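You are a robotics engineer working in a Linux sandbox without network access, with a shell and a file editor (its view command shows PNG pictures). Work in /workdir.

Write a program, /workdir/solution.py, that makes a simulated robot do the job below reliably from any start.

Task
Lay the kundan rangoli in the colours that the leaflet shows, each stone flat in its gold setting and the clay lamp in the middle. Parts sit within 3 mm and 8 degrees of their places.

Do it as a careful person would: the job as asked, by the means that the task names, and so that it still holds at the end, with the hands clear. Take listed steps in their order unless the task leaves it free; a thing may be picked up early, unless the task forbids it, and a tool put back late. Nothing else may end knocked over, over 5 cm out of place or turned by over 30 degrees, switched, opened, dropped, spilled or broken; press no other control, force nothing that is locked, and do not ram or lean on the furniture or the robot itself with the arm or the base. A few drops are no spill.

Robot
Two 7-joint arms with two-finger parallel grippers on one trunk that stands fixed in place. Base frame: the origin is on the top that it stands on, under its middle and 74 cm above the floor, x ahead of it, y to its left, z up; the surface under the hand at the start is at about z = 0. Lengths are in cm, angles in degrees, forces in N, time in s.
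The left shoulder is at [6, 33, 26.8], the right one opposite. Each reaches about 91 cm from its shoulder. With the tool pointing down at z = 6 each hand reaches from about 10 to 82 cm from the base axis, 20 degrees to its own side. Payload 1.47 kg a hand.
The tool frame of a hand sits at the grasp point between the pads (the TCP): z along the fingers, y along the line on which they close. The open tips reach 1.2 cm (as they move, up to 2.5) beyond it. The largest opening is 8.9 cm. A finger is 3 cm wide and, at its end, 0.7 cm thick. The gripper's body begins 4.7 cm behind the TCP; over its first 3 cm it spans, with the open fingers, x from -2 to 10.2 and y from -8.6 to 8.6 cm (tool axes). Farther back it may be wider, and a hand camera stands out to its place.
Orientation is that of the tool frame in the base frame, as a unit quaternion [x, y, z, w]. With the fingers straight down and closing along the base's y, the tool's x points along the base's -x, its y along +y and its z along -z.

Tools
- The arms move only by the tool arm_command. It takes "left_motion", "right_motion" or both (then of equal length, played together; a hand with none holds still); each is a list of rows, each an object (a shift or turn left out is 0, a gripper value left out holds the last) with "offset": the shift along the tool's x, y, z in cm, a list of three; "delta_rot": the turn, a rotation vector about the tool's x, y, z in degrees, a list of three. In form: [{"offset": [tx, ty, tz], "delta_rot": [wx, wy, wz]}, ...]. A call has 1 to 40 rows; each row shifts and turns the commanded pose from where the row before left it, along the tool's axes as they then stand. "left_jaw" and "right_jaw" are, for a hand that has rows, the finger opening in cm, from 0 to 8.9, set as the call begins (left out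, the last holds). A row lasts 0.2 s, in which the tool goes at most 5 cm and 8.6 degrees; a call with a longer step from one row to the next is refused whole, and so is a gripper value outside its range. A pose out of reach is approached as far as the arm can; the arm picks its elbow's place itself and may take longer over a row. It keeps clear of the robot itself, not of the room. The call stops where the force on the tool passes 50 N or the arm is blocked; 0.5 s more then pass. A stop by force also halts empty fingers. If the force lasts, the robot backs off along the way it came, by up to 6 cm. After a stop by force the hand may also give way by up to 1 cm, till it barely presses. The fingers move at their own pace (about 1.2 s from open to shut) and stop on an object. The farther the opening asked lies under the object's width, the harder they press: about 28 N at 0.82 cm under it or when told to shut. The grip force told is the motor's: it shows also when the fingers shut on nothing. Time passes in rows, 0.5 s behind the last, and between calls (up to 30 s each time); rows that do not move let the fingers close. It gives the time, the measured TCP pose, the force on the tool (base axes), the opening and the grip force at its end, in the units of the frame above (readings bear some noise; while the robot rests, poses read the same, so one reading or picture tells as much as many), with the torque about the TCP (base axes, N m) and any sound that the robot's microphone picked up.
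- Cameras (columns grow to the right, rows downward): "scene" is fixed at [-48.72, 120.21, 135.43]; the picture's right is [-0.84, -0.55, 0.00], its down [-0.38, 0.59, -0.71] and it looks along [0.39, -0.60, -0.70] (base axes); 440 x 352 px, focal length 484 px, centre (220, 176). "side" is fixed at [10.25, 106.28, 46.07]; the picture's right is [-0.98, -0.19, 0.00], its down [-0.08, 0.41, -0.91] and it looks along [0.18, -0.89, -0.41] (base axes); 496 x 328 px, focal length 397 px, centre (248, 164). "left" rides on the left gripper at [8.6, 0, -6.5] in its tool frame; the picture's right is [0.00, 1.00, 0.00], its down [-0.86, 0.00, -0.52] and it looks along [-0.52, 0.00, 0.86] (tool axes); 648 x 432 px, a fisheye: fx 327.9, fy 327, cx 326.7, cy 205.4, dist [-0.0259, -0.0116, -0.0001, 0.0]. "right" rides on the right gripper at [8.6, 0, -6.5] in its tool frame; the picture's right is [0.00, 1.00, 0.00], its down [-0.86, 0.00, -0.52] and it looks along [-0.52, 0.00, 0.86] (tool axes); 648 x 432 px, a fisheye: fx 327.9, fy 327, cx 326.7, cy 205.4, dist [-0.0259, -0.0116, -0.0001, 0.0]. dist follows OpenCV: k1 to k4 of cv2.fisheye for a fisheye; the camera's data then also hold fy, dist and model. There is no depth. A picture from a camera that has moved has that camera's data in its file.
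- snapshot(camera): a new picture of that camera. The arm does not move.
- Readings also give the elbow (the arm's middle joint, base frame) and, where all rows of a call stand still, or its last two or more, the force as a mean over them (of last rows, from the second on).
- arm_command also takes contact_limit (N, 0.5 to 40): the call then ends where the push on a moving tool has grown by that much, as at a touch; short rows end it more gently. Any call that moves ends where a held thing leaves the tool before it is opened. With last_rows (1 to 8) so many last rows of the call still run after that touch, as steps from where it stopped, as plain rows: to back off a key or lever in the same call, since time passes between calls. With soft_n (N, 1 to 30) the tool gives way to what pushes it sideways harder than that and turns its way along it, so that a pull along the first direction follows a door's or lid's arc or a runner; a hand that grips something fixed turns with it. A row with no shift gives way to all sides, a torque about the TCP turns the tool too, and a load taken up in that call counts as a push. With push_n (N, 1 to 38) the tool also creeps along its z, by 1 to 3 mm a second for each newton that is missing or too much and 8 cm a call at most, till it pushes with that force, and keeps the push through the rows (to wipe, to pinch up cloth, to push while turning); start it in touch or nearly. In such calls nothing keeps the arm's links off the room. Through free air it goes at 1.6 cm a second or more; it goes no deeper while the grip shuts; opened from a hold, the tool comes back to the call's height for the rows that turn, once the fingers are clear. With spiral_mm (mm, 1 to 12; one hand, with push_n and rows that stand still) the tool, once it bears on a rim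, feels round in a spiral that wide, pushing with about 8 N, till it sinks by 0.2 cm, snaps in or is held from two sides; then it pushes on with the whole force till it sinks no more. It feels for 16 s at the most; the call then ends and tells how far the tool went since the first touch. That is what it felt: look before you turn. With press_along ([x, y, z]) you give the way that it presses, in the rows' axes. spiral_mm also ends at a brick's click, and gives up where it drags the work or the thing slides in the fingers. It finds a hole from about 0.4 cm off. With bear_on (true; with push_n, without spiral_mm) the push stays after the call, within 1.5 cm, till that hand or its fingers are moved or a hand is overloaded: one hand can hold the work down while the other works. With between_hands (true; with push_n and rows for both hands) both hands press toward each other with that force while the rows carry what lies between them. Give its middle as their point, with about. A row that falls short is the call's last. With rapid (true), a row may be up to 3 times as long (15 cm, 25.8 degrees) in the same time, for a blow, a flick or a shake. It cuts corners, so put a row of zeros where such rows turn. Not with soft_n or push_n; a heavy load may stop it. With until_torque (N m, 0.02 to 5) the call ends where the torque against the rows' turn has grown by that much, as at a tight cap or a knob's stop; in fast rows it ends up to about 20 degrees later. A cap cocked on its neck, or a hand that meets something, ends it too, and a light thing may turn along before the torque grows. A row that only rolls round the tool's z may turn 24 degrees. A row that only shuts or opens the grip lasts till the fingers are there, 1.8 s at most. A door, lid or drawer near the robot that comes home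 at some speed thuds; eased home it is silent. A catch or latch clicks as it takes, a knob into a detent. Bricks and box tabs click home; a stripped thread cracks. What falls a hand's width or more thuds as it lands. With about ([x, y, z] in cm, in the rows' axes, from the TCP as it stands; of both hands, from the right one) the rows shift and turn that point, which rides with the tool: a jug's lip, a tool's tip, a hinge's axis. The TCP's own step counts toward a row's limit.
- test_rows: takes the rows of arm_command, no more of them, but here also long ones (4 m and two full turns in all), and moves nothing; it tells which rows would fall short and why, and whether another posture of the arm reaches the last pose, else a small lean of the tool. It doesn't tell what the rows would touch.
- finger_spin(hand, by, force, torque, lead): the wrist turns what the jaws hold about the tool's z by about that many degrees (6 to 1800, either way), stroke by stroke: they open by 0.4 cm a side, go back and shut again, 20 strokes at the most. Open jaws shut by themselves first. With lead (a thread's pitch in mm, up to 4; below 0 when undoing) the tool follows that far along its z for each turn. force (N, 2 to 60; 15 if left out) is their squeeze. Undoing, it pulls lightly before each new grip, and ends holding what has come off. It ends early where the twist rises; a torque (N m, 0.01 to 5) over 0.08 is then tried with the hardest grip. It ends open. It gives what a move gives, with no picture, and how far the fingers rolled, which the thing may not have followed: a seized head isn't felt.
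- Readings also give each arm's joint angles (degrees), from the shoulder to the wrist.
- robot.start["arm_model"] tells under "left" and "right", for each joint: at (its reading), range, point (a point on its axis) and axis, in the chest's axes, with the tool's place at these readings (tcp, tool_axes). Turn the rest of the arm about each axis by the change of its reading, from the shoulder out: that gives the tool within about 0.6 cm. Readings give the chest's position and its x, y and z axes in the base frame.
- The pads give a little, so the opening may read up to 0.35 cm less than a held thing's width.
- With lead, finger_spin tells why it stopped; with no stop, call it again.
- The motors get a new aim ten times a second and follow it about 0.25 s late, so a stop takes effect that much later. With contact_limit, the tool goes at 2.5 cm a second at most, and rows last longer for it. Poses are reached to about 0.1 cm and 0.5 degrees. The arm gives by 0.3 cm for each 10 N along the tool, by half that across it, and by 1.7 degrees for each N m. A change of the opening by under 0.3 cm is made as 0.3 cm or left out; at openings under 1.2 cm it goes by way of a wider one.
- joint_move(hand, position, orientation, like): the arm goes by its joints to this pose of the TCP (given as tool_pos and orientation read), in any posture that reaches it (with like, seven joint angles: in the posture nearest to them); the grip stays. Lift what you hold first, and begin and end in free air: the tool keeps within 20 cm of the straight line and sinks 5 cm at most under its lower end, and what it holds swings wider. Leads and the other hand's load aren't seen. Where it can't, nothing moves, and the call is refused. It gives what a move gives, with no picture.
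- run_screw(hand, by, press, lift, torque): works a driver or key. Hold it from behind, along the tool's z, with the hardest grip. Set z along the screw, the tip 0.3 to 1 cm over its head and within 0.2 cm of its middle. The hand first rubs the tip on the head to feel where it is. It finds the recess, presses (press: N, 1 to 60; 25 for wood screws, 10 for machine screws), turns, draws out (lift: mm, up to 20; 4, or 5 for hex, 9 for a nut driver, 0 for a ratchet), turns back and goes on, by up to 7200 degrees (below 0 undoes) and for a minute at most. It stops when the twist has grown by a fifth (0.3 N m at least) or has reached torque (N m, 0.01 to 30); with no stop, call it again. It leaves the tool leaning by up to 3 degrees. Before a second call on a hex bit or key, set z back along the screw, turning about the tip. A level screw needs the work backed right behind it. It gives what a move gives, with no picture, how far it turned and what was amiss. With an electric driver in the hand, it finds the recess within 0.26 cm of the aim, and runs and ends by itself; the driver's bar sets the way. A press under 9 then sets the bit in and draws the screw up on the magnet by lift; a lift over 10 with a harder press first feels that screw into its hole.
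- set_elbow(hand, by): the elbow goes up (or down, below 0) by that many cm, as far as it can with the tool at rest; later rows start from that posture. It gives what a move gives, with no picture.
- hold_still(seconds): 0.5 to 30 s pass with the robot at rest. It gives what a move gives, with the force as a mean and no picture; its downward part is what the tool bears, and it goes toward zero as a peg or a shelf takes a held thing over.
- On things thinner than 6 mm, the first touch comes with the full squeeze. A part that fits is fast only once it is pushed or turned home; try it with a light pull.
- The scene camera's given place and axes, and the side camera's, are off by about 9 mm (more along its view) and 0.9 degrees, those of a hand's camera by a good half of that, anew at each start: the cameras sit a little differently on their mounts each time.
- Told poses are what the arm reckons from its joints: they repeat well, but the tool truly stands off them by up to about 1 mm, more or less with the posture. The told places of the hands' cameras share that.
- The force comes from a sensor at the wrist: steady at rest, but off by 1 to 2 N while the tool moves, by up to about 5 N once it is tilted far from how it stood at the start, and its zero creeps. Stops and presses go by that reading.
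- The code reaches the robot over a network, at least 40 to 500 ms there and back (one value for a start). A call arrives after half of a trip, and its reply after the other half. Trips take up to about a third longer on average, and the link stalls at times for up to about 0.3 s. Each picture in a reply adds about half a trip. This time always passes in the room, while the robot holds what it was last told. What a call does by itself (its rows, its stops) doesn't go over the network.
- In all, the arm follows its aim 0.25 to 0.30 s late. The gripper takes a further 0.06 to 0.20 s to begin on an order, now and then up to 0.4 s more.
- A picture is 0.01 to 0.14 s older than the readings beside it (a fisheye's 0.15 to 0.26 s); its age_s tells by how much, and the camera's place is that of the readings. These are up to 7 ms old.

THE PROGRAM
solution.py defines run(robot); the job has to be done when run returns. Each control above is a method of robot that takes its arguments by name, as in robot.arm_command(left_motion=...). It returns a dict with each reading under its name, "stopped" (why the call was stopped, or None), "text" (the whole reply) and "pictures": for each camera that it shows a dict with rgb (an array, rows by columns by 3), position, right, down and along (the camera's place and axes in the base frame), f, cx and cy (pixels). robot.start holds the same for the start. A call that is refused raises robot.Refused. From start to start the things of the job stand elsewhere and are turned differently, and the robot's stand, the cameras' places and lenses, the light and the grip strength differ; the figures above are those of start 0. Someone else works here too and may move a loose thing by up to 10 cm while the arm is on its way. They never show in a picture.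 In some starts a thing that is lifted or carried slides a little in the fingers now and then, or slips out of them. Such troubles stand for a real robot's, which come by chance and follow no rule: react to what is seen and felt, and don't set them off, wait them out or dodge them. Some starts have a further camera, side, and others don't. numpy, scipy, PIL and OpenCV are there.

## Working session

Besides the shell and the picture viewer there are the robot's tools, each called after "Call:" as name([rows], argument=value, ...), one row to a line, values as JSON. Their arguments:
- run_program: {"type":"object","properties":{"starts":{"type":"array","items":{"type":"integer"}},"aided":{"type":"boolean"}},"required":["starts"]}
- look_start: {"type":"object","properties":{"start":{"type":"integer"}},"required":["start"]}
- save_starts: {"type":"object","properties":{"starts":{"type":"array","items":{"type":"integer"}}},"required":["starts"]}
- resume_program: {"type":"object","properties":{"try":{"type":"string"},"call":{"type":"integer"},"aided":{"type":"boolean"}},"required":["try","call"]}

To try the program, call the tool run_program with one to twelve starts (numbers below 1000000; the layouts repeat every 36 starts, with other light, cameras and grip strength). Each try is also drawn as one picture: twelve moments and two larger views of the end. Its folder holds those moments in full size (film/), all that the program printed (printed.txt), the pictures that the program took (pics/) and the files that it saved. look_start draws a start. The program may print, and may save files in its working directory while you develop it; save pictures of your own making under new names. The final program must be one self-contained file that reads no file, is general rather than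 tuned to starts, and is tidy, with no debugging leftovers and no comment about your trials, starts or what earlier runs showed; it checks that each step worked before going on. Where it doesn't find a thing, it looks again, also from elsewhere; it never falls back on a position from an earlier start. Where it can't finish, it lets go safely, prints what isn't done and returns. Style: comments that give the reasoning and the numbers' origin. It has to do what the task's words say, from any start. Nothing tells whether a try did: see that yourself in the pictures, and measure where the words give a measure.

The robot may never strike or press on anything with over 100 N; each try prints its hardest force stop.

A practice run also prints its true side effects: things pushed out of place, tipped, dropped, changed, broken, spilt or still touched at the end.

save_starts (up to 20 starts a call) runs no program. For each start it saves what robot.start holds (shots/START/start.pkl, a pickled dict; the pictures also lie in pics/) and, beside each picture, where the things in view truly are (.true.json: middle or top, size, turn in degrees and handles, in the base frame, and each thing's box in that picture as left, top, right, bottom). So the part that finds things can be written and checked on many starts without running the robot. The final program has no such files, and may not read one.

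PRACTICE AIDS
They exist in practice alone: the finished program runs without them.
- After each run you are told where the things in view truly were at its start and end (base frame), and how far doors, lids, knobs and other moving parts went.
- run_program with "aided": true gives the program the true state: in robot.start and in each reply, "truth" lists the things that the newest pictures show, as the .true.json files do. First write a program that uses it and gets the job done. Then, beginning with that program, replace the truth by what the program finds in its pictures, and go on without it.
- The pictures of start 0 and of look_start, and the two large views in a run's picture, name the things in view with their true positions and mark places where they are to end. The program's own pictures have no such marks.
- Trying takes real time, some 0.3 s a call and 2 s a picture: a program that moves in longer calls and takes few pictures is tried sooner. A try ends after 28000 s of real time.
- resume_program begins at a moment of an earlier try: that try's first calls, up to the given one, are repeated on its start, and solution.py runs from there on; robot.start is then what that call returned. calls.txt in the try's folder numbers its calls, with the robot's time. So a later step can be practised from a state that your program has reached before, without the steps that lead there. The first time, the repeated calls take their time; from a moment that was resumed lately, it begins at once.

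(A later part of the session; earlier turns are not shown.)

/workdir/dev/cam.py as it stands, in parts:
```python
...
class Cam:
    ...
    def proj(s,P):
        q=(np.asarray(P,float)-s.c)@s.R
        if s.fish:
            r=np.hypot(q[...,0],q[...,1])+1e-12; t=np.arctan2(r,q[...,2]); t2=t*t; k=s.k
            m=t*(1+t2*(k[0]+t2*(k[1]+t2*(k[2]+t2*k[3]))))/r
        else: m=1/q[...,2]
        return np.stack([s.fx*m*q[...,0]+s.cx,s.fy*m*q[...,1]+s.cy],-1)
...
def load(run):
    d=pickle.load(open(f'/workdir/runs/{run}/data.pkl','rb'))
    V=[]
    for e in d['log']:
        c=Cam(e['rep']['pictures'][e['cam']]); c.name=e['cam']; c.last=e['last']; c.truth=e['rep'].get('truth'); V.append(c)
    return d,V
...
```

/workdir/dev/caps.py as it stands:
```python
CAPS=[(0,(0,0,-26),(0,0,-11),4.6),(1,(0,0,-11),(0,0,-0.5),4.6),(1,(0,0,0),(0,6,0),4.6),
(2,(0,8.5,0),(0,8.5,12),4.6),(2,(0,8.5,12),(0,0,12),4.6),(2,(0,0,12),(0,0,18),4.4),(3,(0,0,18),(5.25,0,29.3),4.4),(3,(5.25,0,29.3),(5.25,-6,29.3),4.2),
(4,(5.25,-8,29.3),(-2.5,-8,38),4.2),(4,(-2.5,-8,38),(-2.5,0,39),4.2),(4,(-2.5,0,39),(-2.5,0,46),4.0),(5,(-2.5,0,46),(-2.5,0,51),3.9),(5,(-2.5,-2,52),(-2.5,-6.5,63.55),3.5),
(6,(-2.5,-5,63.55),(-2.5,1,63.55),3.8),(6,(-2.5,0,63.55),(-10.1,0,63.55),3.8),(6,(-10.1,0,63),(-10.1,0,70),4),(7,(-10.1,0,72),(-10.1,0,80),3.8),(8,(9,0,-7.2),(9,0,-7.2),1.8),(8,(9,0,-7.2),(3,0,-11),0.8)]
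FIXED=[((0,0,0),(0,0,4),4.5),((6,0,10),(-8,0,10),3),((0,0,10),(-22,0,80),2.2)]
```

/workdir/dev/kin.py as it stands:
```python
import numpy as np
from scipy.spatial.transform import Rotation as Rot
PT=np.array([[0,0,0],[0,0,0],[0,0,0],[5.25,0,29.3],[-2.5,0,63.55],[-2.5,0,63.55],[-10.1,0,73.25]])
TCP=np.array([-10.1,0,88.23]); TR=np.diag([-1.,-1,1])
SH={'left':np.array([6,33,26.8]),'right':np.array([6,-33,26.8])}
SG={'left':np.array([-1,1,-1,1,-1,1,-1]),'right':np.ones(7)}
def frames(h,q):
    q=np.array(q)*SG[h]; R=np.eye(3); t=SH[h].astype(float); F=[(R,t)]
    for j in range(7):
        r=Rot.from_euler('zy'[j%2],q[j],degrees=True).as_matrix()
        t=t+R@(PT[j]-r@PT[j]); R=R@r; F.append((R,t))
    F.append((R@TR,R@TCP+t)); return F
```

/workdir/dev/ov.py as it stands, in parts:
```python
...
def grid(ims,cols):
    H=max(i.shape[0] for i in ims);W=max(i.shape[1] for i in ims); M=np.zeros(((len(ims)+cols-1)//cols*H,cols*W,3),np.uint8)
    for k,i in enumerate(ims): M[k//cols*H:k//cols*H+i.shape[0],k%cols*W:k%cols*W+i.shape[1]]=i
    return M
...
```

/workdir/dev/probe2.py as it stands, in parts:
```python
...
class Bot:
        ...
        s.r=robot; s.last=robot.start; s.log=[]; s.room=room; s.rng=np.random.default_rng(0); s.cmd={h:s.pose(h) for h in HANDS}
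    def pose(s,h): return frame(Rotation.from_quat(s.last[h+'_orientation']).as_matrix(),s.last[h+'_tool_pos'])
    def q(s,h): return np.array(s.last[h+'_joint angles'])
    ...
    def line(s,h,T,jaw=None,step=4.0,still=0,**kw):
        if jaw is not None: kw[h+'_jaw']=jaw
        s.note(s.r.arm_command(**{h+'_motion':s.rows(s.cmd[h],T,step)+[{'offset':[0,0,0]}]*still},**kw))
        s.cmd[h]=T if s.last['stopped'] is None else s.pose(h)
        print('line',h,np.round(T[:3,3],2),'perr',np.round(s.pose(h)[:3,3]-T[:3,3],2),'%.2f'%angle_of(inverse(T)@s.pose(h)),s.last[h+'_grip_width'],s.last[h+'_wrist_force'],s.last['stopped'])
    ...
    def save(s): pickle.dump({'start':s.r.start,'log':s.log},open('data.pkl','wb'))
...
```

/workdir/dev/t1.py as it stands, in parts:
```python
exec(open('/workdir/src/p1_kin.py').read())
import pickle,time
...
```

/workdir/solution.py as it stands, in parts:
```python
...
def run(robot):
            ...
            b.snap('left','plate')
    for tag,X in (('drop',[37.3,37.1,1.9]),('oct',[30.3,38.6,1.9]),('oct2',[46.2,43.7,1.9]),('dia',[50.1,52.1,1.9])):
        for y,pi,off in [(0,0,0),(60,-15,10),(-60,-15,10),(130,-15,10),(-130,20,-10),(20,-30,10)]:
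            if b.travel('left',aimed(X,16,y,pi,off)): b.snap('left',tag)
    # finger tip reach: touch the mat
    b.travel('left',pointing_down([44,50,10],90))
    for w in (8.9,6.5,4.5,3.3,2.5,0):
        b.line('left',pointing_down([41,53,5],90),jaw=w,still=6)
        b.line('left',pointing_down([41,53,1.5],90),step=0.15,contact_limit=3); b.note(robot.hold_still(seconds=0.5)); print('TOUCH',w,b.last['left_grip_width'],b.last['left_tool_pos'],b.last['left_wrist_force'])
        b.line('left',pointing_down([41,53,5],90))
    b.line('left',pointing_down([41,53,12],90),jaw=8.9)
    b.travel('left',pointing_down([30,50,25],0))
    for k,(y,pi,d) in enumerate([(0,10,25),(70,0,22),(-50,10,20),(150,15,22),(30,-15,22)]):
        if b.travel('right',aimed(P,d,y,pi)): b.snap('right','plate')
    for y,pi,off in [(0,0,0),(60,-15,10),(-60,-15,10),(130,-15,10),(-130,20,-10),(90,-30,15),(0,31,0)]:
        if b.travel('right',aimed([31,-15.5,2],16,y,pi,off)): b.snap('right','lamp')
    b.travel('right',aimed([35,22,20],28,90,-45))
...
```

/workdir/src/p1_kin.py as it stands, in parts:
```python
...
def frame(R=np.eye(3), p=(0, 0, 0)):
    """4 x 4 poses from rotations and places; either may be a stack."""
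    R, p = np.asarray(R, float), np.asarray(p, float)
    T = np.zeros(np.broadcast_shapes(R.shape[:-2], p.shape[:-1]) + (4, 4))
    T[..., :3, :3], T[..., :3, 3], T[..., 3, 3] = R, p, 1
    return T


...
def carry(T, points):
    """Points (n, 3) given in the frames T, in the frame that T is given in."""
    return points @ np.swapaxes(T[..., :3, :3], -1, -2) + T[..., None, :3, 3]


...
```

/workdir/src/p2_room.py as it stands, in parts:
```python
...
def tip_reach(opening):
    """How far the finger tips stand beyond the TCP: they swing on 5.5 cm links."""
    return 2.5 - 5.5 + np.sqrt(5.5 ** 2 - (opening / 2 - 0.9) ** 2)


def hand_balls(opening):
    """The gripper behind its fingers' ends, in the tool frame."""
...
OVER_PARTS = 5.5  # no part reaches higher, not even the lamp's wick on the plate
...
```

```bash
cd /workdir; grep -v '^line' runs/005_start0/printed.txt | cut -c1-150 | head -60; cd dev; cat > m6.py <<'E'
from ov import *
d,V=load('005_start0')
for v,e in zip(V,d['log']): v.tag=e['tag']
for a,b in zip(V[0:6:2],V[1:6:2]): print('settle',np.round(b.c-a.c,3),np.round(Rot.from_matrix(a.R.T@b.R).as_rotvec(degrees=True),3))
for v in V[:12]:
    p=np.array(v.last[v.name+'_tool_pos']); R=Rot.from_quat(v.last[v.name+'_orientation']).as_matrix()
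    print(v.tag,np.round(R.T@(v.c-p),3),np.round(Rot.from_matrix(R.T@v.R).as_euler('zxy',degrees=True),2))
ims=[]
for i,v in enumerate(V):
    if v.tag in('oct','lamp'):
        im=cv2.resize(v.rgb,None,fx=.55,fy=.55,interpolation=cv2.INTER_AREA); cv2.putText(im,f'{i} {v.tag}',(5,15),0,.5,(0,255,0)); ims.append(im)
save('a.png',grid(ims,4))
E
python3 m6.py
```

```text
jm right [ 35. -30.  25.] 1 dq 299 dt 6.9 qerr 0.2 perr [ 0.02 -0.01 -0.06] 0.23 real 2.6
jm left [32.8 17.  17.3] 1 dq 23 dt 1.8 qerr 0.7 perr [-0.05  0.01 -0.  ] 0.02 real 0.7
jm left [33.5 14.4 14.2] 1 dq 72 dt 3.2 qerr 1.4 perr [0.05 0.02 0.  ] 0.33 real 1.1
jm left [34.5 16.9 12.7] 1 dq 219 dt 6.2 qerr 1.8 perr [0.02 0.02 0.01] 0.31 real 2.2
jm left [34.1 17.2 14.5] 1 dq 148 dt 4.7 qerr 0.2 perr [-0.01  0.04  0.07] 0.14 real 1.7
jm left [28.6 17.  13.1] 1 dq 128 dt 4.3 qerr 1.6 perr [0.04 0.03 0.03] 0.24 real 1.5
jm left [37.6 37.1  9.1] 1 dq 65 dt 3.1 qerr 0.6 perr [-0.    0.03  0.  ] 0.26 real 1.1
jm left [35.6 34.2  6.7] 1 dq 80 dt 3.4 qerr 1.5 perr [-0.03 -0.03  0.02] 0.31 real 1.2
jm left [50.2 63.6 48. ] 2 dq 83 dt 3.5 qerr 0.3 perr [-0.    0.04  0.07] 0.18 real 1.3
jm left [35.6 40.   6.7] 2 dq 90 dt 2.9 qerr 0.5 perr [-0.06 -0.06 -0.08] 0.26 real 2.6
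jm left [49.3 44.6 16.7] 2 dq 82 dt 3.5 qerr 0.6 perr [ 0.06 -0.02  0.08] 0.33 real 1.2
jm left [39.4 34.6  6.7] 2 dq 46 dt 2.0 qerr 1.3 perr [-0.03 -0.01 -0.03] 0.10 real 2.0
jm left [41.1 29.  10.6] 2 dq 40 dt 2.7 qerr 0.4 perr [-0.01 -0.09 -0.  ] 0.29 real 0.9
jm left [33.7 32.9  8.8] 2 dq 91 dt 2.9 qerr 3.5 perr [ 0.   -0.04 -0.03] 0.25 real 2.1
jm left [33.1 35.6  5.7] 1 dq 143 dt 4.8 qerr 1.5 perr [ 0.04 -0.01  0.02] 0.38 real 1.8
jm left [30.6 38.6  9.1] 1 dq 209 dt 5.9 qerr 0.7 perr [-0.01 -0.08 -0.03] 0.26 real 2.6
jm left [28.6 35.7  6.7] 1 dq 141 dt 4.6 qerr 0.5 perr [-0.05  0.02 -0.04] 0.15 real 1.7
jm left [28.6 41.5  6.7] 1 dq 124 dt 4.3 qerr 0.4 perr [ 0.    0.02 -0.06] 0.25 real 1.6
jm left [27.6 40.9 15.9] 2 dq 56 dt 3.0 qerr 0.6 perr [0.02 0.05 0.  ] 0.15 real 1.1
jm left [32.4 36.1  6.7] 2 dq 51 dt 2.2 qerr 0.7 perr [-0.01 -0.06 -0.03] 0.30 real 2.2
jm left [26.7 34.4  8.8] 1 dq 157 dt 4.9 qerr 3.6 perr [0.   0.01 0.05] 0.16 real 1.8
no posture [26.11971189 37.07849956  5.727086  ] -1.322719441182394
jm left [46.5 43.7  9.1] 1 dq 227 dt 6.3 qerr 1.3 perr [-0.01  0.02 -0.03] 0.34 real 2.4
jm left [46.3 65.7 24.2] 2 dq 120 dt 4.2 qerr 6.3 perr [-0.01  0.05  0.05] 0.22 real 1.6
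jm left [44.5 40.8  6.7] 2 dq 144 dt 4.0 qerr 25.2 perr [-0.03 -0.02  0.03] 0.24 real 3.3
jm left [45.9 12.  13.1] 2 dq 178 dt 5.3 qerr 17.5 perr [-0.04 -0.05 -0.02] 0.22 real 1.9
jm left [44.5 46.6  6.7] 2 dq 45 dt 2.1 qerr 4.1 perr [-0.04  0.02 -0.06] 0.29 real 2.9
jm left [40.2 58.5 16.7] 2 dq 119 dt 4.1 qerr 0.3 perr [ 0.02  0.01 -0.05] 0.31 real 1.5
jm left [48.3 41.2  6.7] 2 dq 22 dt 1.6 qerr 0.9 perr [ 0.05 -0.02 -0.02] 0.38 real 2.2
jm left [42.6 39.5  8.8] 1 dq 120 dt 4.2 qerr 4.5 perr [-0.03  0.04  0.01] 0.33 real 1.5
jm left [42.  42.2  5.7] 1 dq 111 dt 3.9 qerr 6.2 perr [0.03 0.04 0.04] 0.48 real 1.4
jm left [50.4 52.1  9.1] 1 dq 187 dt 5.6 qerr 1.6 perr [-0.01 -0.03  0.02] 0.23 real 2.1
jm left [61.4 67.8 51.8] 2 dq 119 dt 4.2 qerr 9.8 perr [-0.01  0.04 -0.01] 0.28 real 1.7
jm left [48.4 49.2  6.7] 2 dq 153 dt 4.1 qerr 2.0 perr [-0.01 -0.01 -0.03] 0.20 real 3.3
jm left [44.  60.4 15.8] 2 dq 117 dt 4.2 qerr 12.6 perr [0.   0.04 0.  ] 0.32 real 1.6
jm left [48.4 55.   6.7] 2 dq 65 dt 2.4 qerr 1.7 perr [0.01 0.04 0.03] 0.11 real 2.6
jm left [58.5 56.2 45.1] 2 dq 100 dt 3.8 qerr 0.3 perr [-0.03 -0.03 -0.01] 0.28 real 1.4
jm left [52.2 49.6  6.7] 2 dq 30 dt 2.5 qerr 0.3 perr [-0.01  0.1   0.11] 0.20 real 2.4
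jm left [52.5 34.6 16.4] 2 dq 79 dt 3.5 qerr 2.7 perr [0.03 0.03 0.06] 0.12 real 1.4
jm left [46.5 47.9  8.8] 2 dq 28 dt 2.6 qerr 2.6 perr [ 0.07 -0.01  0.02] 0.22 real 2.6
jm left [52.2 35.5  9.9] 2 dq 110 dt 4.2 qerr 1.8 perr [-0.   -0.07 -0.  ] 0.21 real 1.9
jm left [45.9 50.6  5.7] 2 dq 84 dt 2.8 qerr 6.4 perr [ 0.01  0.01 -0.02] 0.20 real 3.2
jm left [44. 50. 10.] 1 dq 59 dt 3.1 qerr 9.7 perr [ 0.07 -0.04  0.01] 0.14 real 1.2
   !! stopped in row 21 (left hand): the force on the tool changed by as much as was asked; the commanded pose now lies on the row's line, as far alon
TOUCH 8.9 8.89 [41.06, 53.0, 2.2] [0.1, -0.1, 1.0]
   !! stopped in row 16 (left hand): the force on the tool changed by as much as was asked; the commanded pose now lies on the row's line, as far alon
TOUCH 6.5 6.47 [41.01, 52.96, 2.97] [-0.1, 0.2, 0.8]
   !! stopped in row 14 (left hand): the force on the tool changed by as much as was asked; the commanded pose now lies on the row's line, as far alon
TOUCH 4.5 4.48 [40.98, 53.01, 3.34] [0.0, -0.2, 1.0]
   !! stopped in row 13 (left hand): the force on the tool changed by as much as was asked; the commanded pose now lies on the row's line, as far alon
TOUCH 3.3 3.29 [41.01, 53.01, 3.46] [0.0, -0.1, 1.2]
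   !! stopped in row 13 (left hand): the force on the tool changed by as much as was asked; the commanded pose now lies on the row's line, as far alon
TOUCH 2.5 2.48 [40.96, 53.0, 3.48] [0.1, -0.2, 0.8]
   !! stopped in row 13 (left hand): the force on the tool changed by as much as was asked; the commanded pose now lies on the row's line, as far alon
TOUCH 0 0.0 [40.98, 53.02, 3.42] [0.3, -0.3, 0.6]
jm left [30. 50. 25.] 1 dq 265 dt 6.4 qerr 1.2 perr [ 0.01 -0.04 -0.02] 0.16 real 2.7
jm right [32.8 17.  17.3] 1 dq 280 dt 6.7 qerr 2.2 perr [-0.02 -0.01 -0.01] 0.26 real 2.8
jm right [33.5 14.4 14.2] 1 dq 283 dt 7.4 qerr 0.2 perr [ 0.03 -0.02 -0.01] 0.12 real 2.9
jm right [34.6 16.9 12.7] 1 dq 244 dt 6.6 qerr 3.7 perr [ 0.02  0.03 -0.01] 0.31 real 2.4
jm right [34.1 17.2 14.5] 1 dq 187 dt 5.4 qerr 0.4 perr [-0.04 -0.01 -0.04] 0.40 real 1.9
settle [0.   0.   0.01] [-0.013  0.002  0.007]
settle [0.   0.   0.01] [ 0.001 -0.011  0.017]
settle [0.   0.   0.01] [-0.011  0.003  0.01 ]
early [ 8.771  0.01  -6.447] [ 8.994e+01  7.000e-02 -3.122e+01]
plate [ 8.774  0.    -6.441] [ 8.994e+01  7.000e-02 -3.112e+01]
early [ 8.828  0.012 -6.429] [ 9.018e+01  8.000e-02 -3.111e+01]
plate [ 8.802 -0.039 -6.449] [ 8.998e+01 -4.000e-02 -3.111e+01]
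early [ 8.828e+00 -4.000e-03 -6.444e+00] [ 8.994e+01  8.000e-02 -3.123e+01]
plate [ 8.821e+00 -6.000e-03 -6.465e+00] [ 9.005e+01  2.000e-02 -3.117e+01]
plate [ 8.803 -0.011 -6.404] [ 89.98  -0.   -31.05]
plate [ 8.809e+00  1.000e-03 -6.468e+00] [ 8.993e+01  4.000e-02 -3.115e+01]
drop [ 8.82  -0.025 -6.43 ] [ 89.97   0.   -31.2 ]
drop [ 8.773e+00  8.000e-03 -6.464e+00] [ 9.003e+01  1.000e-02 -3.107e+01]
drop [ 8.8   -0.021 -6.465] [ 89.97   0.   -31.18]
drop [ 8.795 -0.015 -6.446] [ 9.004e+01 -1.000e-02 -3.109e+01]
```

View /workdir/tmp/a.png

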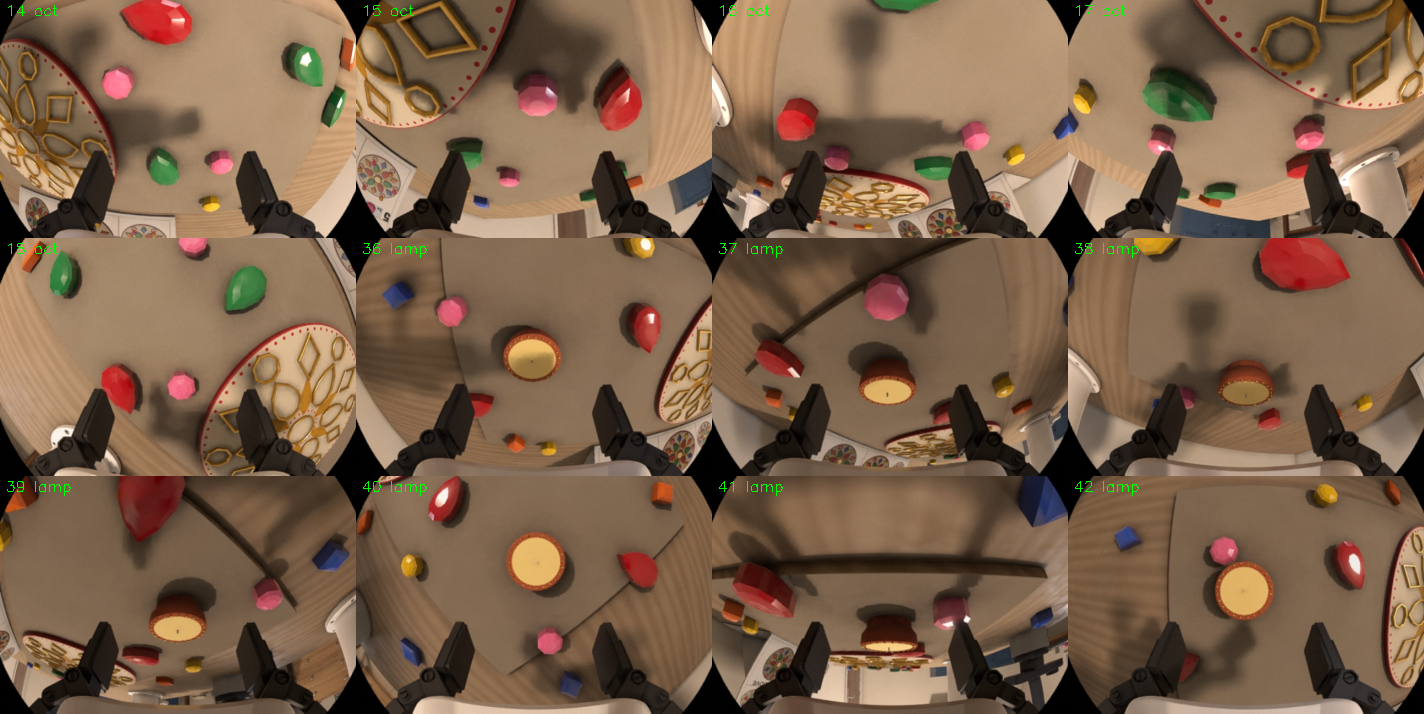

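```bash
cd /workdir
cd dev; cat > calib.py <<'E'
from cam import *
from scipy.optimize import least_squares
import copy
def dots(v):
    f=v.rgb.astype(np.float32)+4
    red=cv2.GaussianBlur(np.log(f[...,0]/f[...,1]),(0,0),0.7)
    th=red-cv2.morphologyEx(red,cv2.MORPH_OPEN,cv2.getStructuringElement(cv2.MORPH_ELLIPSE,(15,15)))
    gb=cv2.GaussianBlur(np.log(f[...,1]/f[...,2]),(0,0),0.7)
    mx=(th==cv2.dilate(th,np.ones((5,5))))&(th>0.2)&(gb<0.45)&(f[...,0]>60)
    out=[]
    for y,x in zip(*np.nonzero(mx)):
        if not(8<x<639 and 8<y<423): continue
        w=th[y-7:y+8,x-7:x+8]; m=(w>0.5*th[y,x]).astype(np.uint8); n,l=cv2.connectedComponents(m); m=l==l[7,7]
        if m[0].any() or m[-1].any() or m[:,0].any() or m[:,-1].any(): continue
        w=(w-0.5*th[y,x])*m; yy,xx=np.mgrid[-7:8,-7:8]
        out.append((x+(w*xx).sum()/w.sum(),y+(w*yy).sum()/w.sum()))
    return np.array(out)
def model(p):
    a=np.radians(np.r_[np.arange(72)*5,np.arange(24)*15]+p[3]); r=np.r_[[p[4]]*72,[p[5]]*24]
    return np.stack([p[0]+r*np.cos(a),p[1]+r*np.sin(a),np.full(96,p[2])],1)
def adj(v,p):
    c=copy.copy(v); o=6 if v.name=='left' else 16; p=p[o:o+10]
    c.c=v.c+v.R@p[0:3]; c.R=v.R@Rot.from_rotvec(p[3:6],degrees=True).as_matrix()
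    c.fx=v.fx*(1+p[6]); c.fy=v.fy*(1+p[6]); c.cx=v.cx+p[7]; c.cy=v.cy+p[8]; c.k=v.k+np.r_[p[9],0,0,0]
    return c
def get(run):
    d,V=load(run); p=np.load(f'/workdir/tmp/p_{run}.npy'); out=[]
    for v,e in zip(V,d['log']):
        v.tag=e['tag']; out.append(adj(v,p) if v.fish else v)
    return d,out
if __name__=='__main__':
    np.set_printoptions(suppress=True,precision=3,linewidth=150)
    d,V=load('005_start0'); V=[v for v,e in zip(V,d['log']) if e['tag']=='plate']
    D=[dots(v) for v in V]; q=np.load('/workdir/tmp/p004.npy'); p=np.r_[q,np.zeros(10)]
    # rough right-hand start: centre of the inner dots
    best=None
    for sh in np.mgrid[-1:1.01:.1,-1:1.01:.1,-.9:.91:.3].reshape(3,-1).T:
        pp=p.copy(); pp[16:19]=sh; sc=sum(np.minimum(np.linalg.norm(adj(V[i],pp).proj(model(p))[:,None]-D[i][None],axis=2).min(1),4).sum() for i in range(5,10))
        if best is None or sc<best[0]: best=sc,pp
    p=best[1]
    for gate in (5,5,4,2,1.5):
        M=[]
        for i in range(len(V)):
            dd=np.linalg.norm(adj(V[i],p).proj(model(p))[:,None]-D[i][None],axis=2); j=dd.argmin(1); ok=dd.min(1)<gate
            M.append((i,np.nonzero(ok)[0],D[i][j[ok]]))
        W=np.r_[[.5]*6,100,.3,.3,100]
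        def res(x,prior=True):
            p=x[:26]; m=model(p); r=[]
            for i,k,uv in M:
                c=adj(V[i],p); e=x[26+6*i:32+6*i]; c.c=c.c+e[:3]; c.R=Rot.from_rotvec(e[3:],degrees=True).as_matrix()@c.R; r.append((c.proj(m[k])-uv).ravel())
            return np.concatenate(r+[p[6:16]*W*.3,p[16:26]*W*.3,x[26:]*np.tile([.15/.05]*3+[.15/.1]*3,len(V))]) if prior else r
        s=least_squares(res,np.r_[p,np.zeros(6*len(V))],loss='soft_l1',f_scale=0.4); p=s.x[:26]
    print(p[:6],p[6:16],p[16:],sep='\n'); print([(len(r)//2,round(float(np.sqrt(np.mean(r**2))),2)) for r in res(s.x,False)]); print(s.x[26:].reshape(-1,6))
    np.save('/workdir/tmp/p_005_start0.npy',p)
E
python3 calib.py; cat > m7.py <<'E'
from calib import *
from ov import grid
exec(open('/workdir/src/p1_kin.py').read()); exec(open('/workdir/src/p2_room.py').read())
d,V=get('005_start0'); ims=[]
for v in [v for v in V if v.tag=='hand']:
    T=frame(Rotation.from_quat(v.last['left_orientation']).as_matrix(),v.last['left_tool_pos'])
    res=22; X,Z=np.meshgrid(np.arange(-11,11,1/res),np.arange(-22,4,1/res))
    a=0 if abs(T[0,0])>.5 else 1
    L=np.zeros(X.shape+(3,)); L[...,a]=X; L[...,2]=Z
    uv=v.proj(L@T[:3,:3].T+T[:3,3]).astype(np.float32); im=cv2.remap(v.rgb,uv[...,0],uv[...,1],cv2.INTER_CUBIC); im=(255*(im/255.)**.6).astype(np.uint8)
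    def px(P):
        r=P-v.c; n=T[:3,1-a]; t=((T[:3,3]-v.c)@n)/(r@n); l=(v.c+r*t-T[:3,3])@T[:3,:3]; return (int((l[a]+11)*res),int((l[2]+22)*res)),t
    for b in hand_balls(v.last['left_grip_width']):
        c,t=px(carry(T,b[None,:3])[0]); cv2.circle(im,c,int(b[3]*res*t),(0,255,0),1)
    for g in range(-22,4,2): cv2.putText(im,str(g),(0,(g+22)*res+4),0,.4,(255,0,0))
    for g in range(-10,11,2): cv2.putText(im,str(g),((g+11)*res-4,565),0,.4,(255,0,0))
    ims.append(im)
save('a.png',grid(ims,4))
E
python3 m7.py
```

```text
[34.519 16.998  1.858 -0.156 13.818  3.074]
[ 0.429 -0.087 -0.105 -0.054  0.052  0.338  0.003  0.     0.113 -0.013]
[ 0.23  -0.07  -0.807 -0.102  0.003 -0.028  0.002  0.258  0.016 -0.01 ]
[(75, 0.11), (66, 0.12), (64, 0.1), (73, 0.13), (58, 0.17), (72, 0.13), (64, 0.11), (61, 0.12), (71, 0.1), (55, 0.19)]
[[-0.017 -0.008 -0.003  0.106  0.054  0.021]
 [-0.023  0.018 -0.01   0.117 -0.019 -0.004]
 [-0.035 -0.005  0.007  0.093  0.058  0.011]
 [-0.031  0.019  0.009  0.141  0.044  0.012]
 [-0.016  0.017 -0.012  0.01   0.053 -0.03 ]
 [ 0.046 -0.018  0.003  0.     0.058  0.005]
 [-0.003 -0.02  -0.006  0.016  0.018  0.01 ]
 [ 0.024  0.014  0.008 -0.023  0.023  0.003]
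 [ 0.041 -0.021  0.001  0.017  0.054 -0.004]
 [ 0.016  0.004  0.004 -0.002  0.008 -0.011]]
```

View /workdir/tmp/a.png

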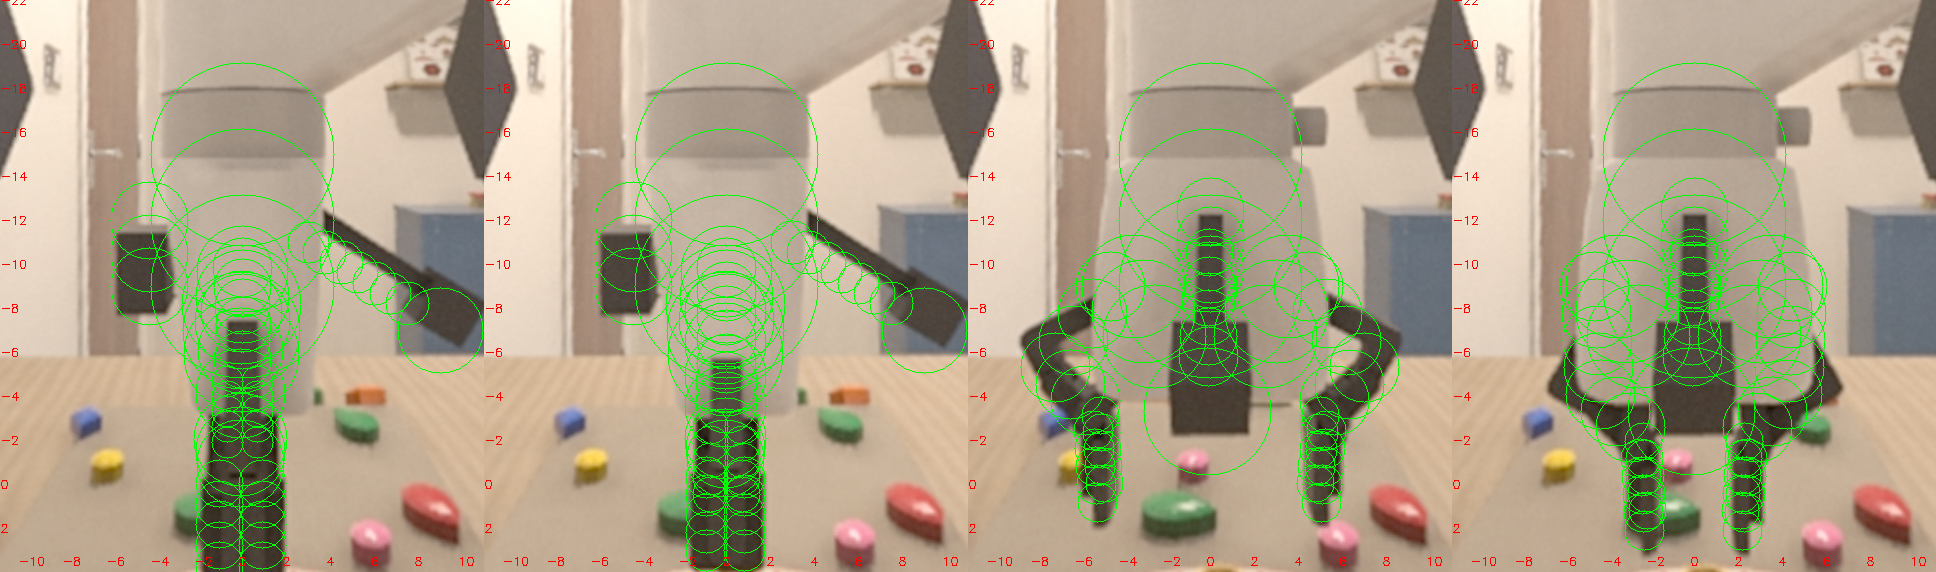

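```bash
cd /workdir/dev; cat > m8.py <<'E'
from calib import *
from scipy.sparse import lil_matrix
np.set_printoptions(suppress=True,precision=3,linewidth=150)
d,V=load('005_start0'); d4,V4=load('004_start0')
V=[v for v in V[:-6]+V4 if v.fish]
p=np.load('/workdir/tmp/p_005_start0.npy'); p[4:6]=13.9,3.1
D=[dots(v) for v in V]
for gate in (4,3,2):
    M=[]
    for i in range(len(V)):
        if not len(D[i]): continue
        dd=np.linalg.norm(adj(V[i],p).proj(model(p))[:,None]-D[i][None],axis=2); j=dd.argmin(1); ok=(dd.min(1)<gate)&(np.linalg.norm(model(p)-V[i].c,axis=1)<36)&((V[i].c[2]-1.9)/np.linalg.norm(model(p)-V[i].c,axis=1)>0.5)
        if ok.sum()>=14: M.append((i,np.nonzero(ok)[0],D[i][j[ok]]))
    W=np.r_[[.5]*6,100,.3,.3,100]
    def res(x,prior=True):
        p=x[:26]; m=model(p); r=[]
        for n,(i,k,uv) in enumerate(M):
            c=adj(V[i],p); e=x[26+6*n:32+6*n]; c.c=c.c+e[:3]; c.R=Rot.from_rotvec(e[3:],degrees=True).as_matrix()@c.R; r.append((c.proj(m[k])-uv).ravel())
        return np.concatenate(r+[p[6:16]*W*.3,p[16:26]*W*.3,x[26:]*np.tile([.15/.05]*3+[.15/.1]*3,len(M))]) if prior else r
    S=lil_matrix((len(res(np.r_[p,np.zeros(6*len(M))])),26+6*len(M))); S[:,:26]=1; o=0
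    for n,(i,k,uv) in enumerate(M): S[o:o+2*len(k),26+6*n:32+6*n]=1; o+=2*len(k)
    for n in range(6*len(M)): S[o+20+n,26+n]=1
    from scipy.optimize._numdiff import approx_derivative
    s=least_squares(res,np.r_[p,np.zeros(6*len(M))],jac=lambda x:approx_derivative(res,x,method='2-point',sparsity=S).toarray(),loss='soft_l1',f_scale=0.3,max_nfev=25); p=s.x[:26]
    print(len(M),p[:6],p[6:16],p[16:],sep='\n')
print([(len(r)//2,round(float(np.sqrt(np.mean(r**2))),2)) for r in res(s.x,False)]); print(s.x[26:].reshape(-1,6).std(0))
np.save('/workdir/tmp/p_005_start0.npy',p)
import pickle; pickle.dump((V,M,s.x),open('/workdir/tmp/ba.pkl','wb'))
E
time python3 m8.py
```

```text
34
[34.537 17.01   1.835 -0.093 13.945  3.114]
[ 0.425 -0.073 -0.42  -0.04   0.156  0.288  0.003  0.54   0.106 -0.002]
[ 0.225 -0.071 -1.086 -0.071  0.031 -0.08   0.002  0.313  0.074 -0.002]
35
[34.535 17.012  1.848 -0.081 13.948  3.115]
[ 0.423 -0.068 -0.439 -0.039  0.156  0.279  0.003  0.513  0.117 -0.002]
[ 0.223 -0.065 -1.103 -0.071  0.036 -0.09   0.002  0.314  0.073 -0.002]
33
[34.537 17.014  1.84  -0.071 13.954  3.116]
[ 0.426 -0.068 -0.441 -0.042  0.177  0.272  0.003  0.542  0.122 -0.002]
[ 0.221 -0.067 -1.104 -0.071  0.039 -0.099  0.002  0.317  0.075 -0.002]
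[(74, 0.12), (75, 0.11), (68, 0.13), (66, 0.13), (64, 0.11), (64, 0.11), (75, 0.18), (52, 0.18), (21, 0.11), (38, 0.14), (22, 0.12), (72, 0.13), (64, 0.11), (61, 0.12), (71, 0.1), (52, 0.17), (16, 0.1), (64, 0.18), (58, 0.13), (65, 0.15), (48, 0.12), (62, 0.11), (68, 0.21), (62, 0.12), (55, 0.16), (63, 0.11), (60, 0.12), (57, 0.09), (59, 0.1), (57, 0.09), (57, 0.11), (41, 0.14), (29, 0.1)]
[0.023 0.024 0.037 0.068 0.06  0.053]
real	0m11.672s
user	0m20.948s
sys	0m0.514s
```

```bash
cd /workdir/dev; cat > m9.py <<'E'
from calib import *
from ov import grid
V,M,x=pickle.load(open('/workdir/tmp/ba.pkl','rb')); p=x[:26]
cams=[]
for n,(i,k,uv) in enumerate(M):
    c=adj(V[i],p); e=x[26+6*n:32+6*n]; c.c=c.c+e[:3]; c.R=Rot.from_rotvec(e[3:],degrees=True).as_matrix()@c.R
    if len(k)>=40: cams.append(c)
res=60
def stack(z,a0):
    U,W=np.meshgrid(np.arange(0,15,1/res),np.arange(2.6,-2.6,-1/res)); out=[]
    for c in cams:
        for k in range(6):
            a=np.radians(p[3]+a0+60*k); P=np.stack([p[0]+U*np.cos(a)-W*np.sin(a),p[1]+U*np.sin(a)+W*np.cos(a),np.full_like(U,p[2]+z)],-1)
            uv=c.proj(P).astype(np.float32); f=c.rgb.astype(np.float32)+3
            g=np.log(f[...,0]/f[...,2]); g[f.max(2)<50]=np.nan; g[f.min(2)>200]=np.nan
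            o=cv2.remap(g,uv[...,0],uv[...,1],cv2.INTER_LINEAR,borderValue=np.nan); out.append(o)
    return np.nanpercentile(np.array(out),30,axis=0)
ims=[]
for z in (0.0,0.2,0.35,0.5):
    for a0 in (30,0):
        s=stack(z,a0); im=np.clip((s-.3)*200,0,255).astype(np.uint8); im=np.dstack([im]*3)
        for g in range(16): cv2.line(im,(g*res,150),(g*res,162),(255,0,0)); cv2.putText(im,str(g),(g*res,180),0,.4,(0,255,0))
        cv2.putText(im,str(z),(10,20),0,.6,(255,255,0)); ims.append(im); np.save(f'/workdir/tmp/rim_{z}_{a0}.npy',s)
save('a.png',grid(ims,2))
E
time python3 m9.py 2>&1 | tail -3
```

```text
real	2m23.300s
user	2m17.478s
sys	0m4.730s
```

View /workdir/tmp/a.png

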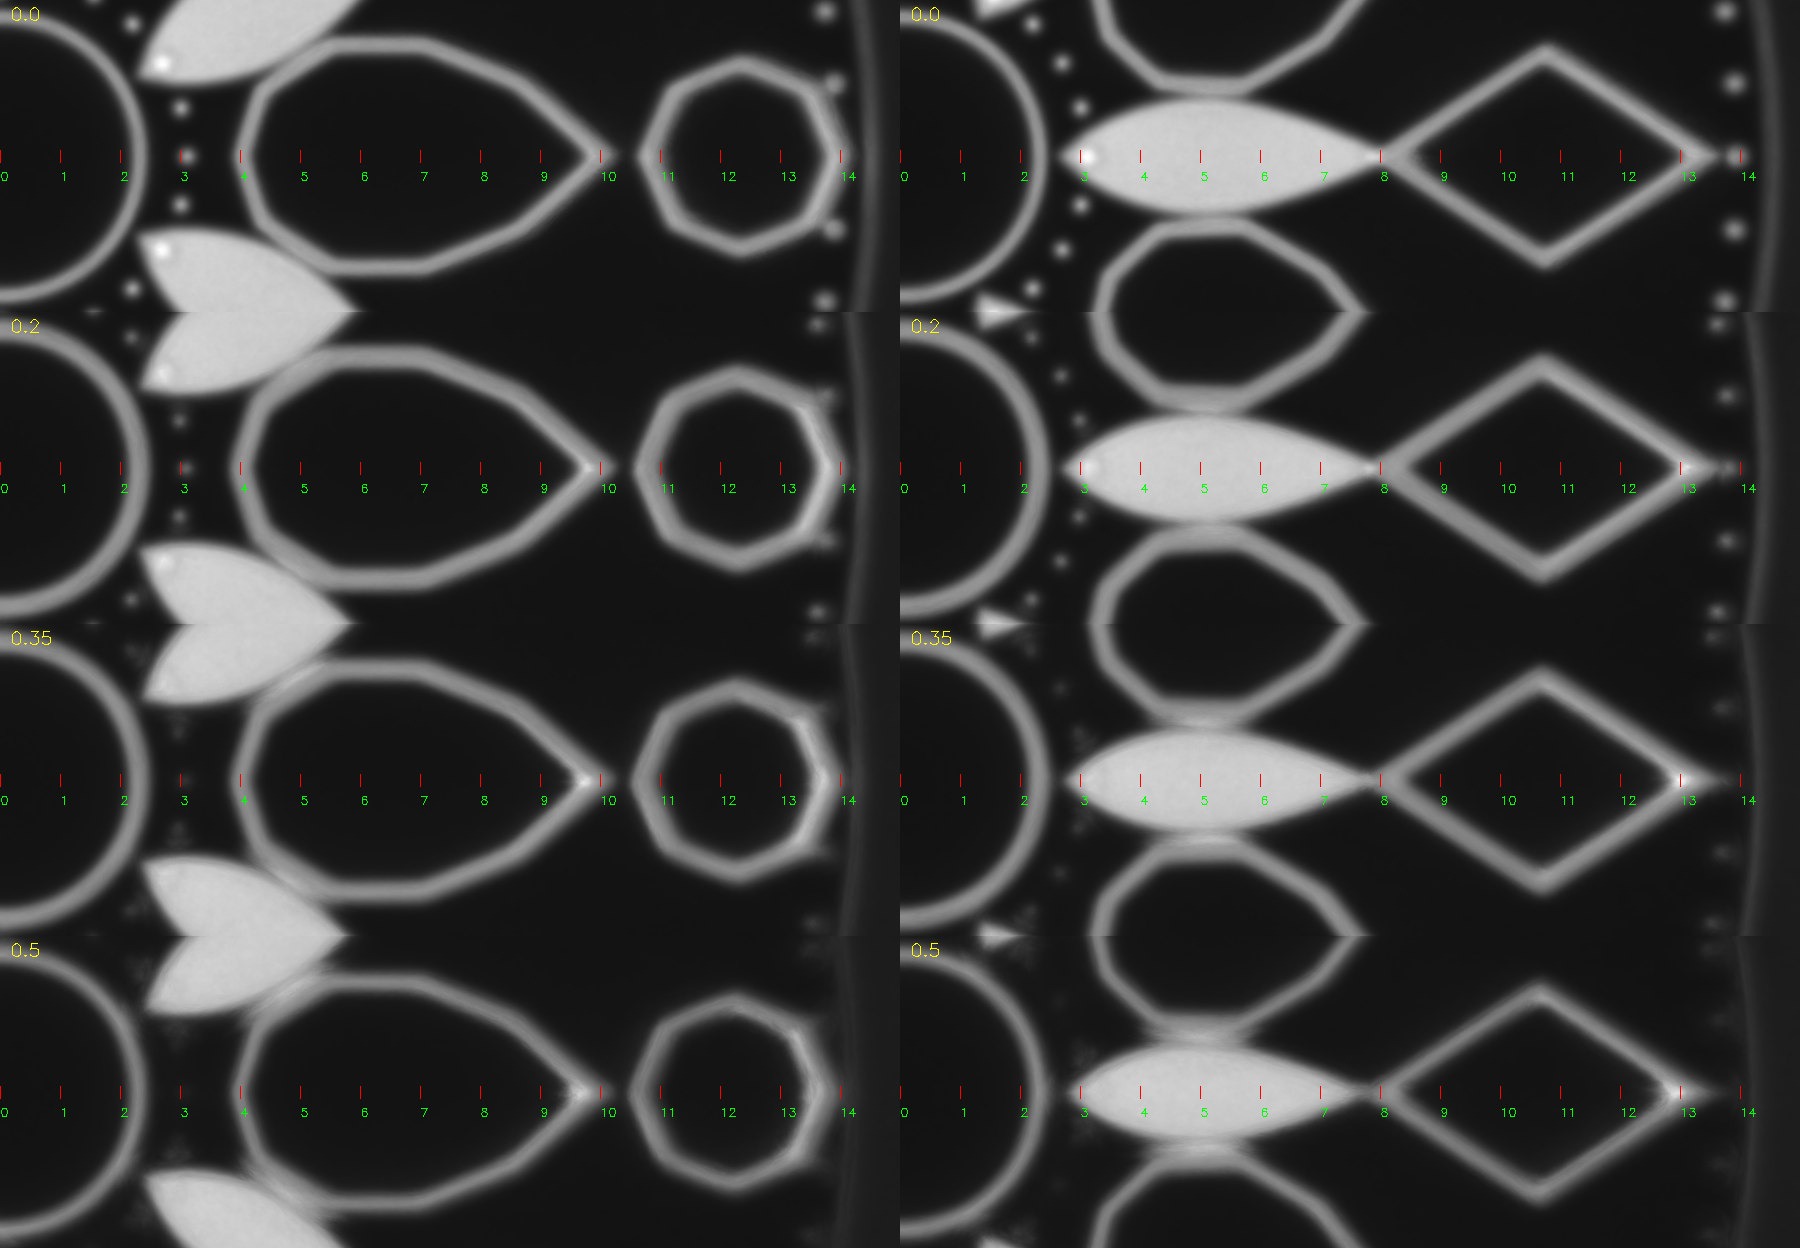

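```bash
cd /workdir/dev; cat > m10.py <<'E'
from calib import *
from scipy.ndimage import map_coordinates
np.set_printoptions(suppress=True,precision=3,linewidth=150)
V,M,x=pickle.load(open('/workdir/tmp/ba.pkl','rb')); p=x[:26]
cams=[]
for n,(i,k,uv) in enumerate(M):
    c=adj(V[i],p); e=x[26+6*n:32+6*n]; c.c=c.c+e[:3]; c.R=Rot.from_rotvec(e[3:],degrees=True).as_matrix()@c.R
    if len(k)>=40:
        f=c.rgb.astype(np.float32)+3; c.g=(f[...,0]-f[...,2])/f.sum(2); c.g[f.max(2)<50]=np.nan; c.g[f.min(2)>200]=np.nan; cams.append(c)
def sym(h): return h+[(a,-b) for a,b in h[-2:0:-1]]
shapes={'drop':(30,sym([(9.98,0),(8.65,1.2),(7.05,1.85),(5.5,1.85),(4.35,1.05),(4.02,0)])),
'oct':(30,[(12.28+1.55*np.cos(a),1.55*np.sin(a)) for a in np.radians(np.arange(8)*45)]),
'dia':(0,sym([(13.34,0),(10.72,1.73),(8.1,0)])),'ring':(0,[(2.35*np.cos(a),2.35*np.sin(a)) for a in np.radians(np.arange(24)*15)])}
ts=np.arange(-.9,.9,.01)
for name,(a0,poly) in shapes.items():
    poly=np.array(poly); lines=[]
    for e in range(len(poly) if name!='ring' else 3):
        A,B=poly[e],poly[(e+1)%len(poly)]; t=(B-A)/np.linalg.norm(B-A); n=np.array([t[1],-t[0]]); sub=[]
        for fr in (.3,.7):
          rows=[]
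          for c in cams:
            for k in range(6):
                a=np.radians(p[3]+a0+60*k); R=np.array([[np.cos(a),-np.sin(a)],[np.sin(a),np.cos(a)]])
                m=p[:2]+R@(A+fr*(B-A)); nn=R@n; s=(m-c.c[:2])@nn/(c.c[2]-p[2]); st=(m-c.c[:2])@(R@t)/(c.c[2]-p[2])
                if abs(st)>.6 or np.linalg.norm(np.r_[m,p[2]]-c.c)>26: continue
                P=np.c_[m+(ts[:,None]+.22*s)*nn,np.full(len(ts),p[2])]; uv=c.proj(P); g=map_coordinates(c.g,uv.T[::-1],order=1,cval=np.nan)
                if np.isnan(g).any(): continue
                i=70+np.argmax(g[70:110]); lo=np.percentile(g,20); 
                if g[i]-lo<.1: continue
                th=(g[i]+lo)/2; l=i
                while l>0 and g[l]>th: l-=1
                r=i
                while r<len(g)-1 and g[r]>th: r+=1
                rows.append((s,ts[l]+.005+.22*s if l>0 else np.nan,ts[r]-.005+.22*s if r<len(g)-1 else np.nan))
          rows=np.array(rows); s=rows[:,0]
          def res(z): return np.nan_to_num(np.r_[z[0]+np.minimum(0,z[2]*s)-rows[:,1],z[1]+np.maximum(0,z[2]*s)-rows[:,2]])
          f=least_squares(res,[-.1,.1,.45],loss='cauchy',f_scale=.02); sub.append(f.x)
        print(name,e,len(rows),sub[0],sub[1]); 
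        lines.append([A+fr*(B-A)+n*(z[0]+z[1])/2 for fr,z in zip((.3,.7),sub)])
    if name!='ring':
        H=[np.cross(np.r_[a,1],np.r_[b,1]) for a,b in lines]; X=np.array([np.cross(H[i-1],H[i]) for i in range(len(H))]); X=X[:,:2]/X[:,2:]; print(X.round(2).tolist(),X.mean(0))
E
time python3 m10.py
```

```text
drop 0 65 [-0.134  0.178  0.305] [-0.143  0.171  0.315]
drop 1 79 [-0.137  0.173  0.323] [-0.136  0.169  0.346]
drop 2 79 [-0.14   0.159  0.37 ] [-0.14   0.166  0.344]
drop 3 89 [-0.13   0.159  0.217] [-0.115  0.157  0.196]
drop 4 90 [-0.121  0.176  0.327] [-0.117  0.173  0.332]
drop 5 95 [-0.127  0.171  0.328] [-0.131  0.171  0.323]
drop 6 84 [-0.128  0.145  0.21 ] [-0.146  0.158  0.159]
drop 7 72 [-0.146  0.142  0.335] [-0.154  0.142  0.34 ]
drop 8 72 [-0.149  0.145  0.325] [-0.143  0.144  0.341]
drop 9 60 [-0.151  0.148  0.341] [-0.144  0.134  0.348]
[[10.0, 0.02], [8.63, 1.23], [7.08, 1.86], [5.51, 1.87], [4.33, 1.07], [3.99, 0.01], [4.33, -1.05], [5.5, -1.85], [7.06, -1.84], [8.65, -1.2]] [6.506 0.011]
oct 0 37 [-0.086  0.211  0.312] [-0.1    0.226  0.307]
oct 1 45 [-0.121  0.197  0.324] [-0.113  0.191  0.335]
oct 2 50 [-0.138  0.162  0.328] [-0.132  0.155  0.345]
oct 3 52 [-0.174  0.147  0.271] [-0.179  0.155  0.27 ]
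oct 4 51 [-0.227  0.126  0.191] [-0.218  0.134  0.224]
oct 5 48 [-0.166  0.135  0.315] [-0.16   0.133  0.314]
oct 6 39 [-0.112  0.175  0.338] [-0.117  0.183  0.319]
oct 7 28 [-0.095  0.17   0.388] [-0.096  0.189  0.312]
[[13.89, 0.01], [13.44, 1.11], [12.32, 1.58], [11.21, 1.12], [10.77, 0.06], [11.22, -1.09], [12.34, -1.56], [13.4, -1.12]] [12.322  0.013]
dia 0 42 [-0.145  0.181  0.322] [-0.133  0.181  0.342]
dia 1 67 [-0.125  0.189  0.307] [-0.132  0.198  0.275]
dia 2 68 [-0.137  0.17   0.333] [-0.146  0.165  0.307]
dia 3 37 [-0.136  0.154  0.352] [-0.12   0.177  0.314]
[[13.39, -0.02], [10.72, 1.77], [8.05, 0.01], [10.71, -1.73]] [10.717  0.006]
ring 0 108 [-0.158  0.112  0.465] [-0.166  0.11   0.432]
ring 1 107 [-0.172  0.113  0.415] [-0.17   0.113  0.437]
ring 2 103 [-0.173  0.113  0.431] [-0.167  0.11   0.461]
real	0m2.219s
user	0m2.237s
sys	0m0.147s
```

```bash
cd /workdir
cd dev; cat > m11.py <<'E'
from calib import *
from ov import grid
d,V=get('005_start0'); ims=[]
def crop(v,X,half,out=260):
    a=np.array(X)-v.c; dist=np.linalg.norm(a); a/=dist; r=np.cross(a,[0,0,1.]); r/=np.linalg.norm(r); u=np.cross(a,r)
    g=np.linspace(-half,half,out); P=np.array(X)+g[None,:,None]*r+g[:,None,None]*u; uv=v.proj(P).astype(np.float32)
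    im=cv2.remap(v.rgb,uv[...,0],uv[...,1],cv2.INTER_CUBIC); return (255*(im/255.)**.8).astype(np.uint8)
for tag,X,h in (('drop',[37.3,37.1,1.9],3.3),('oct2',[46.2,43.7,1.9],2.2),('dia',[50.1,52.1,1.9],3),('lamp',[31.1,-15.7,2.1],3.5)):
    ims+=[crop(v,X,h) for v in V if v.tag==tag][:6]
save('a.png',grid(ims,6))
E
python3 m11.py
```

```text
(no output)
```

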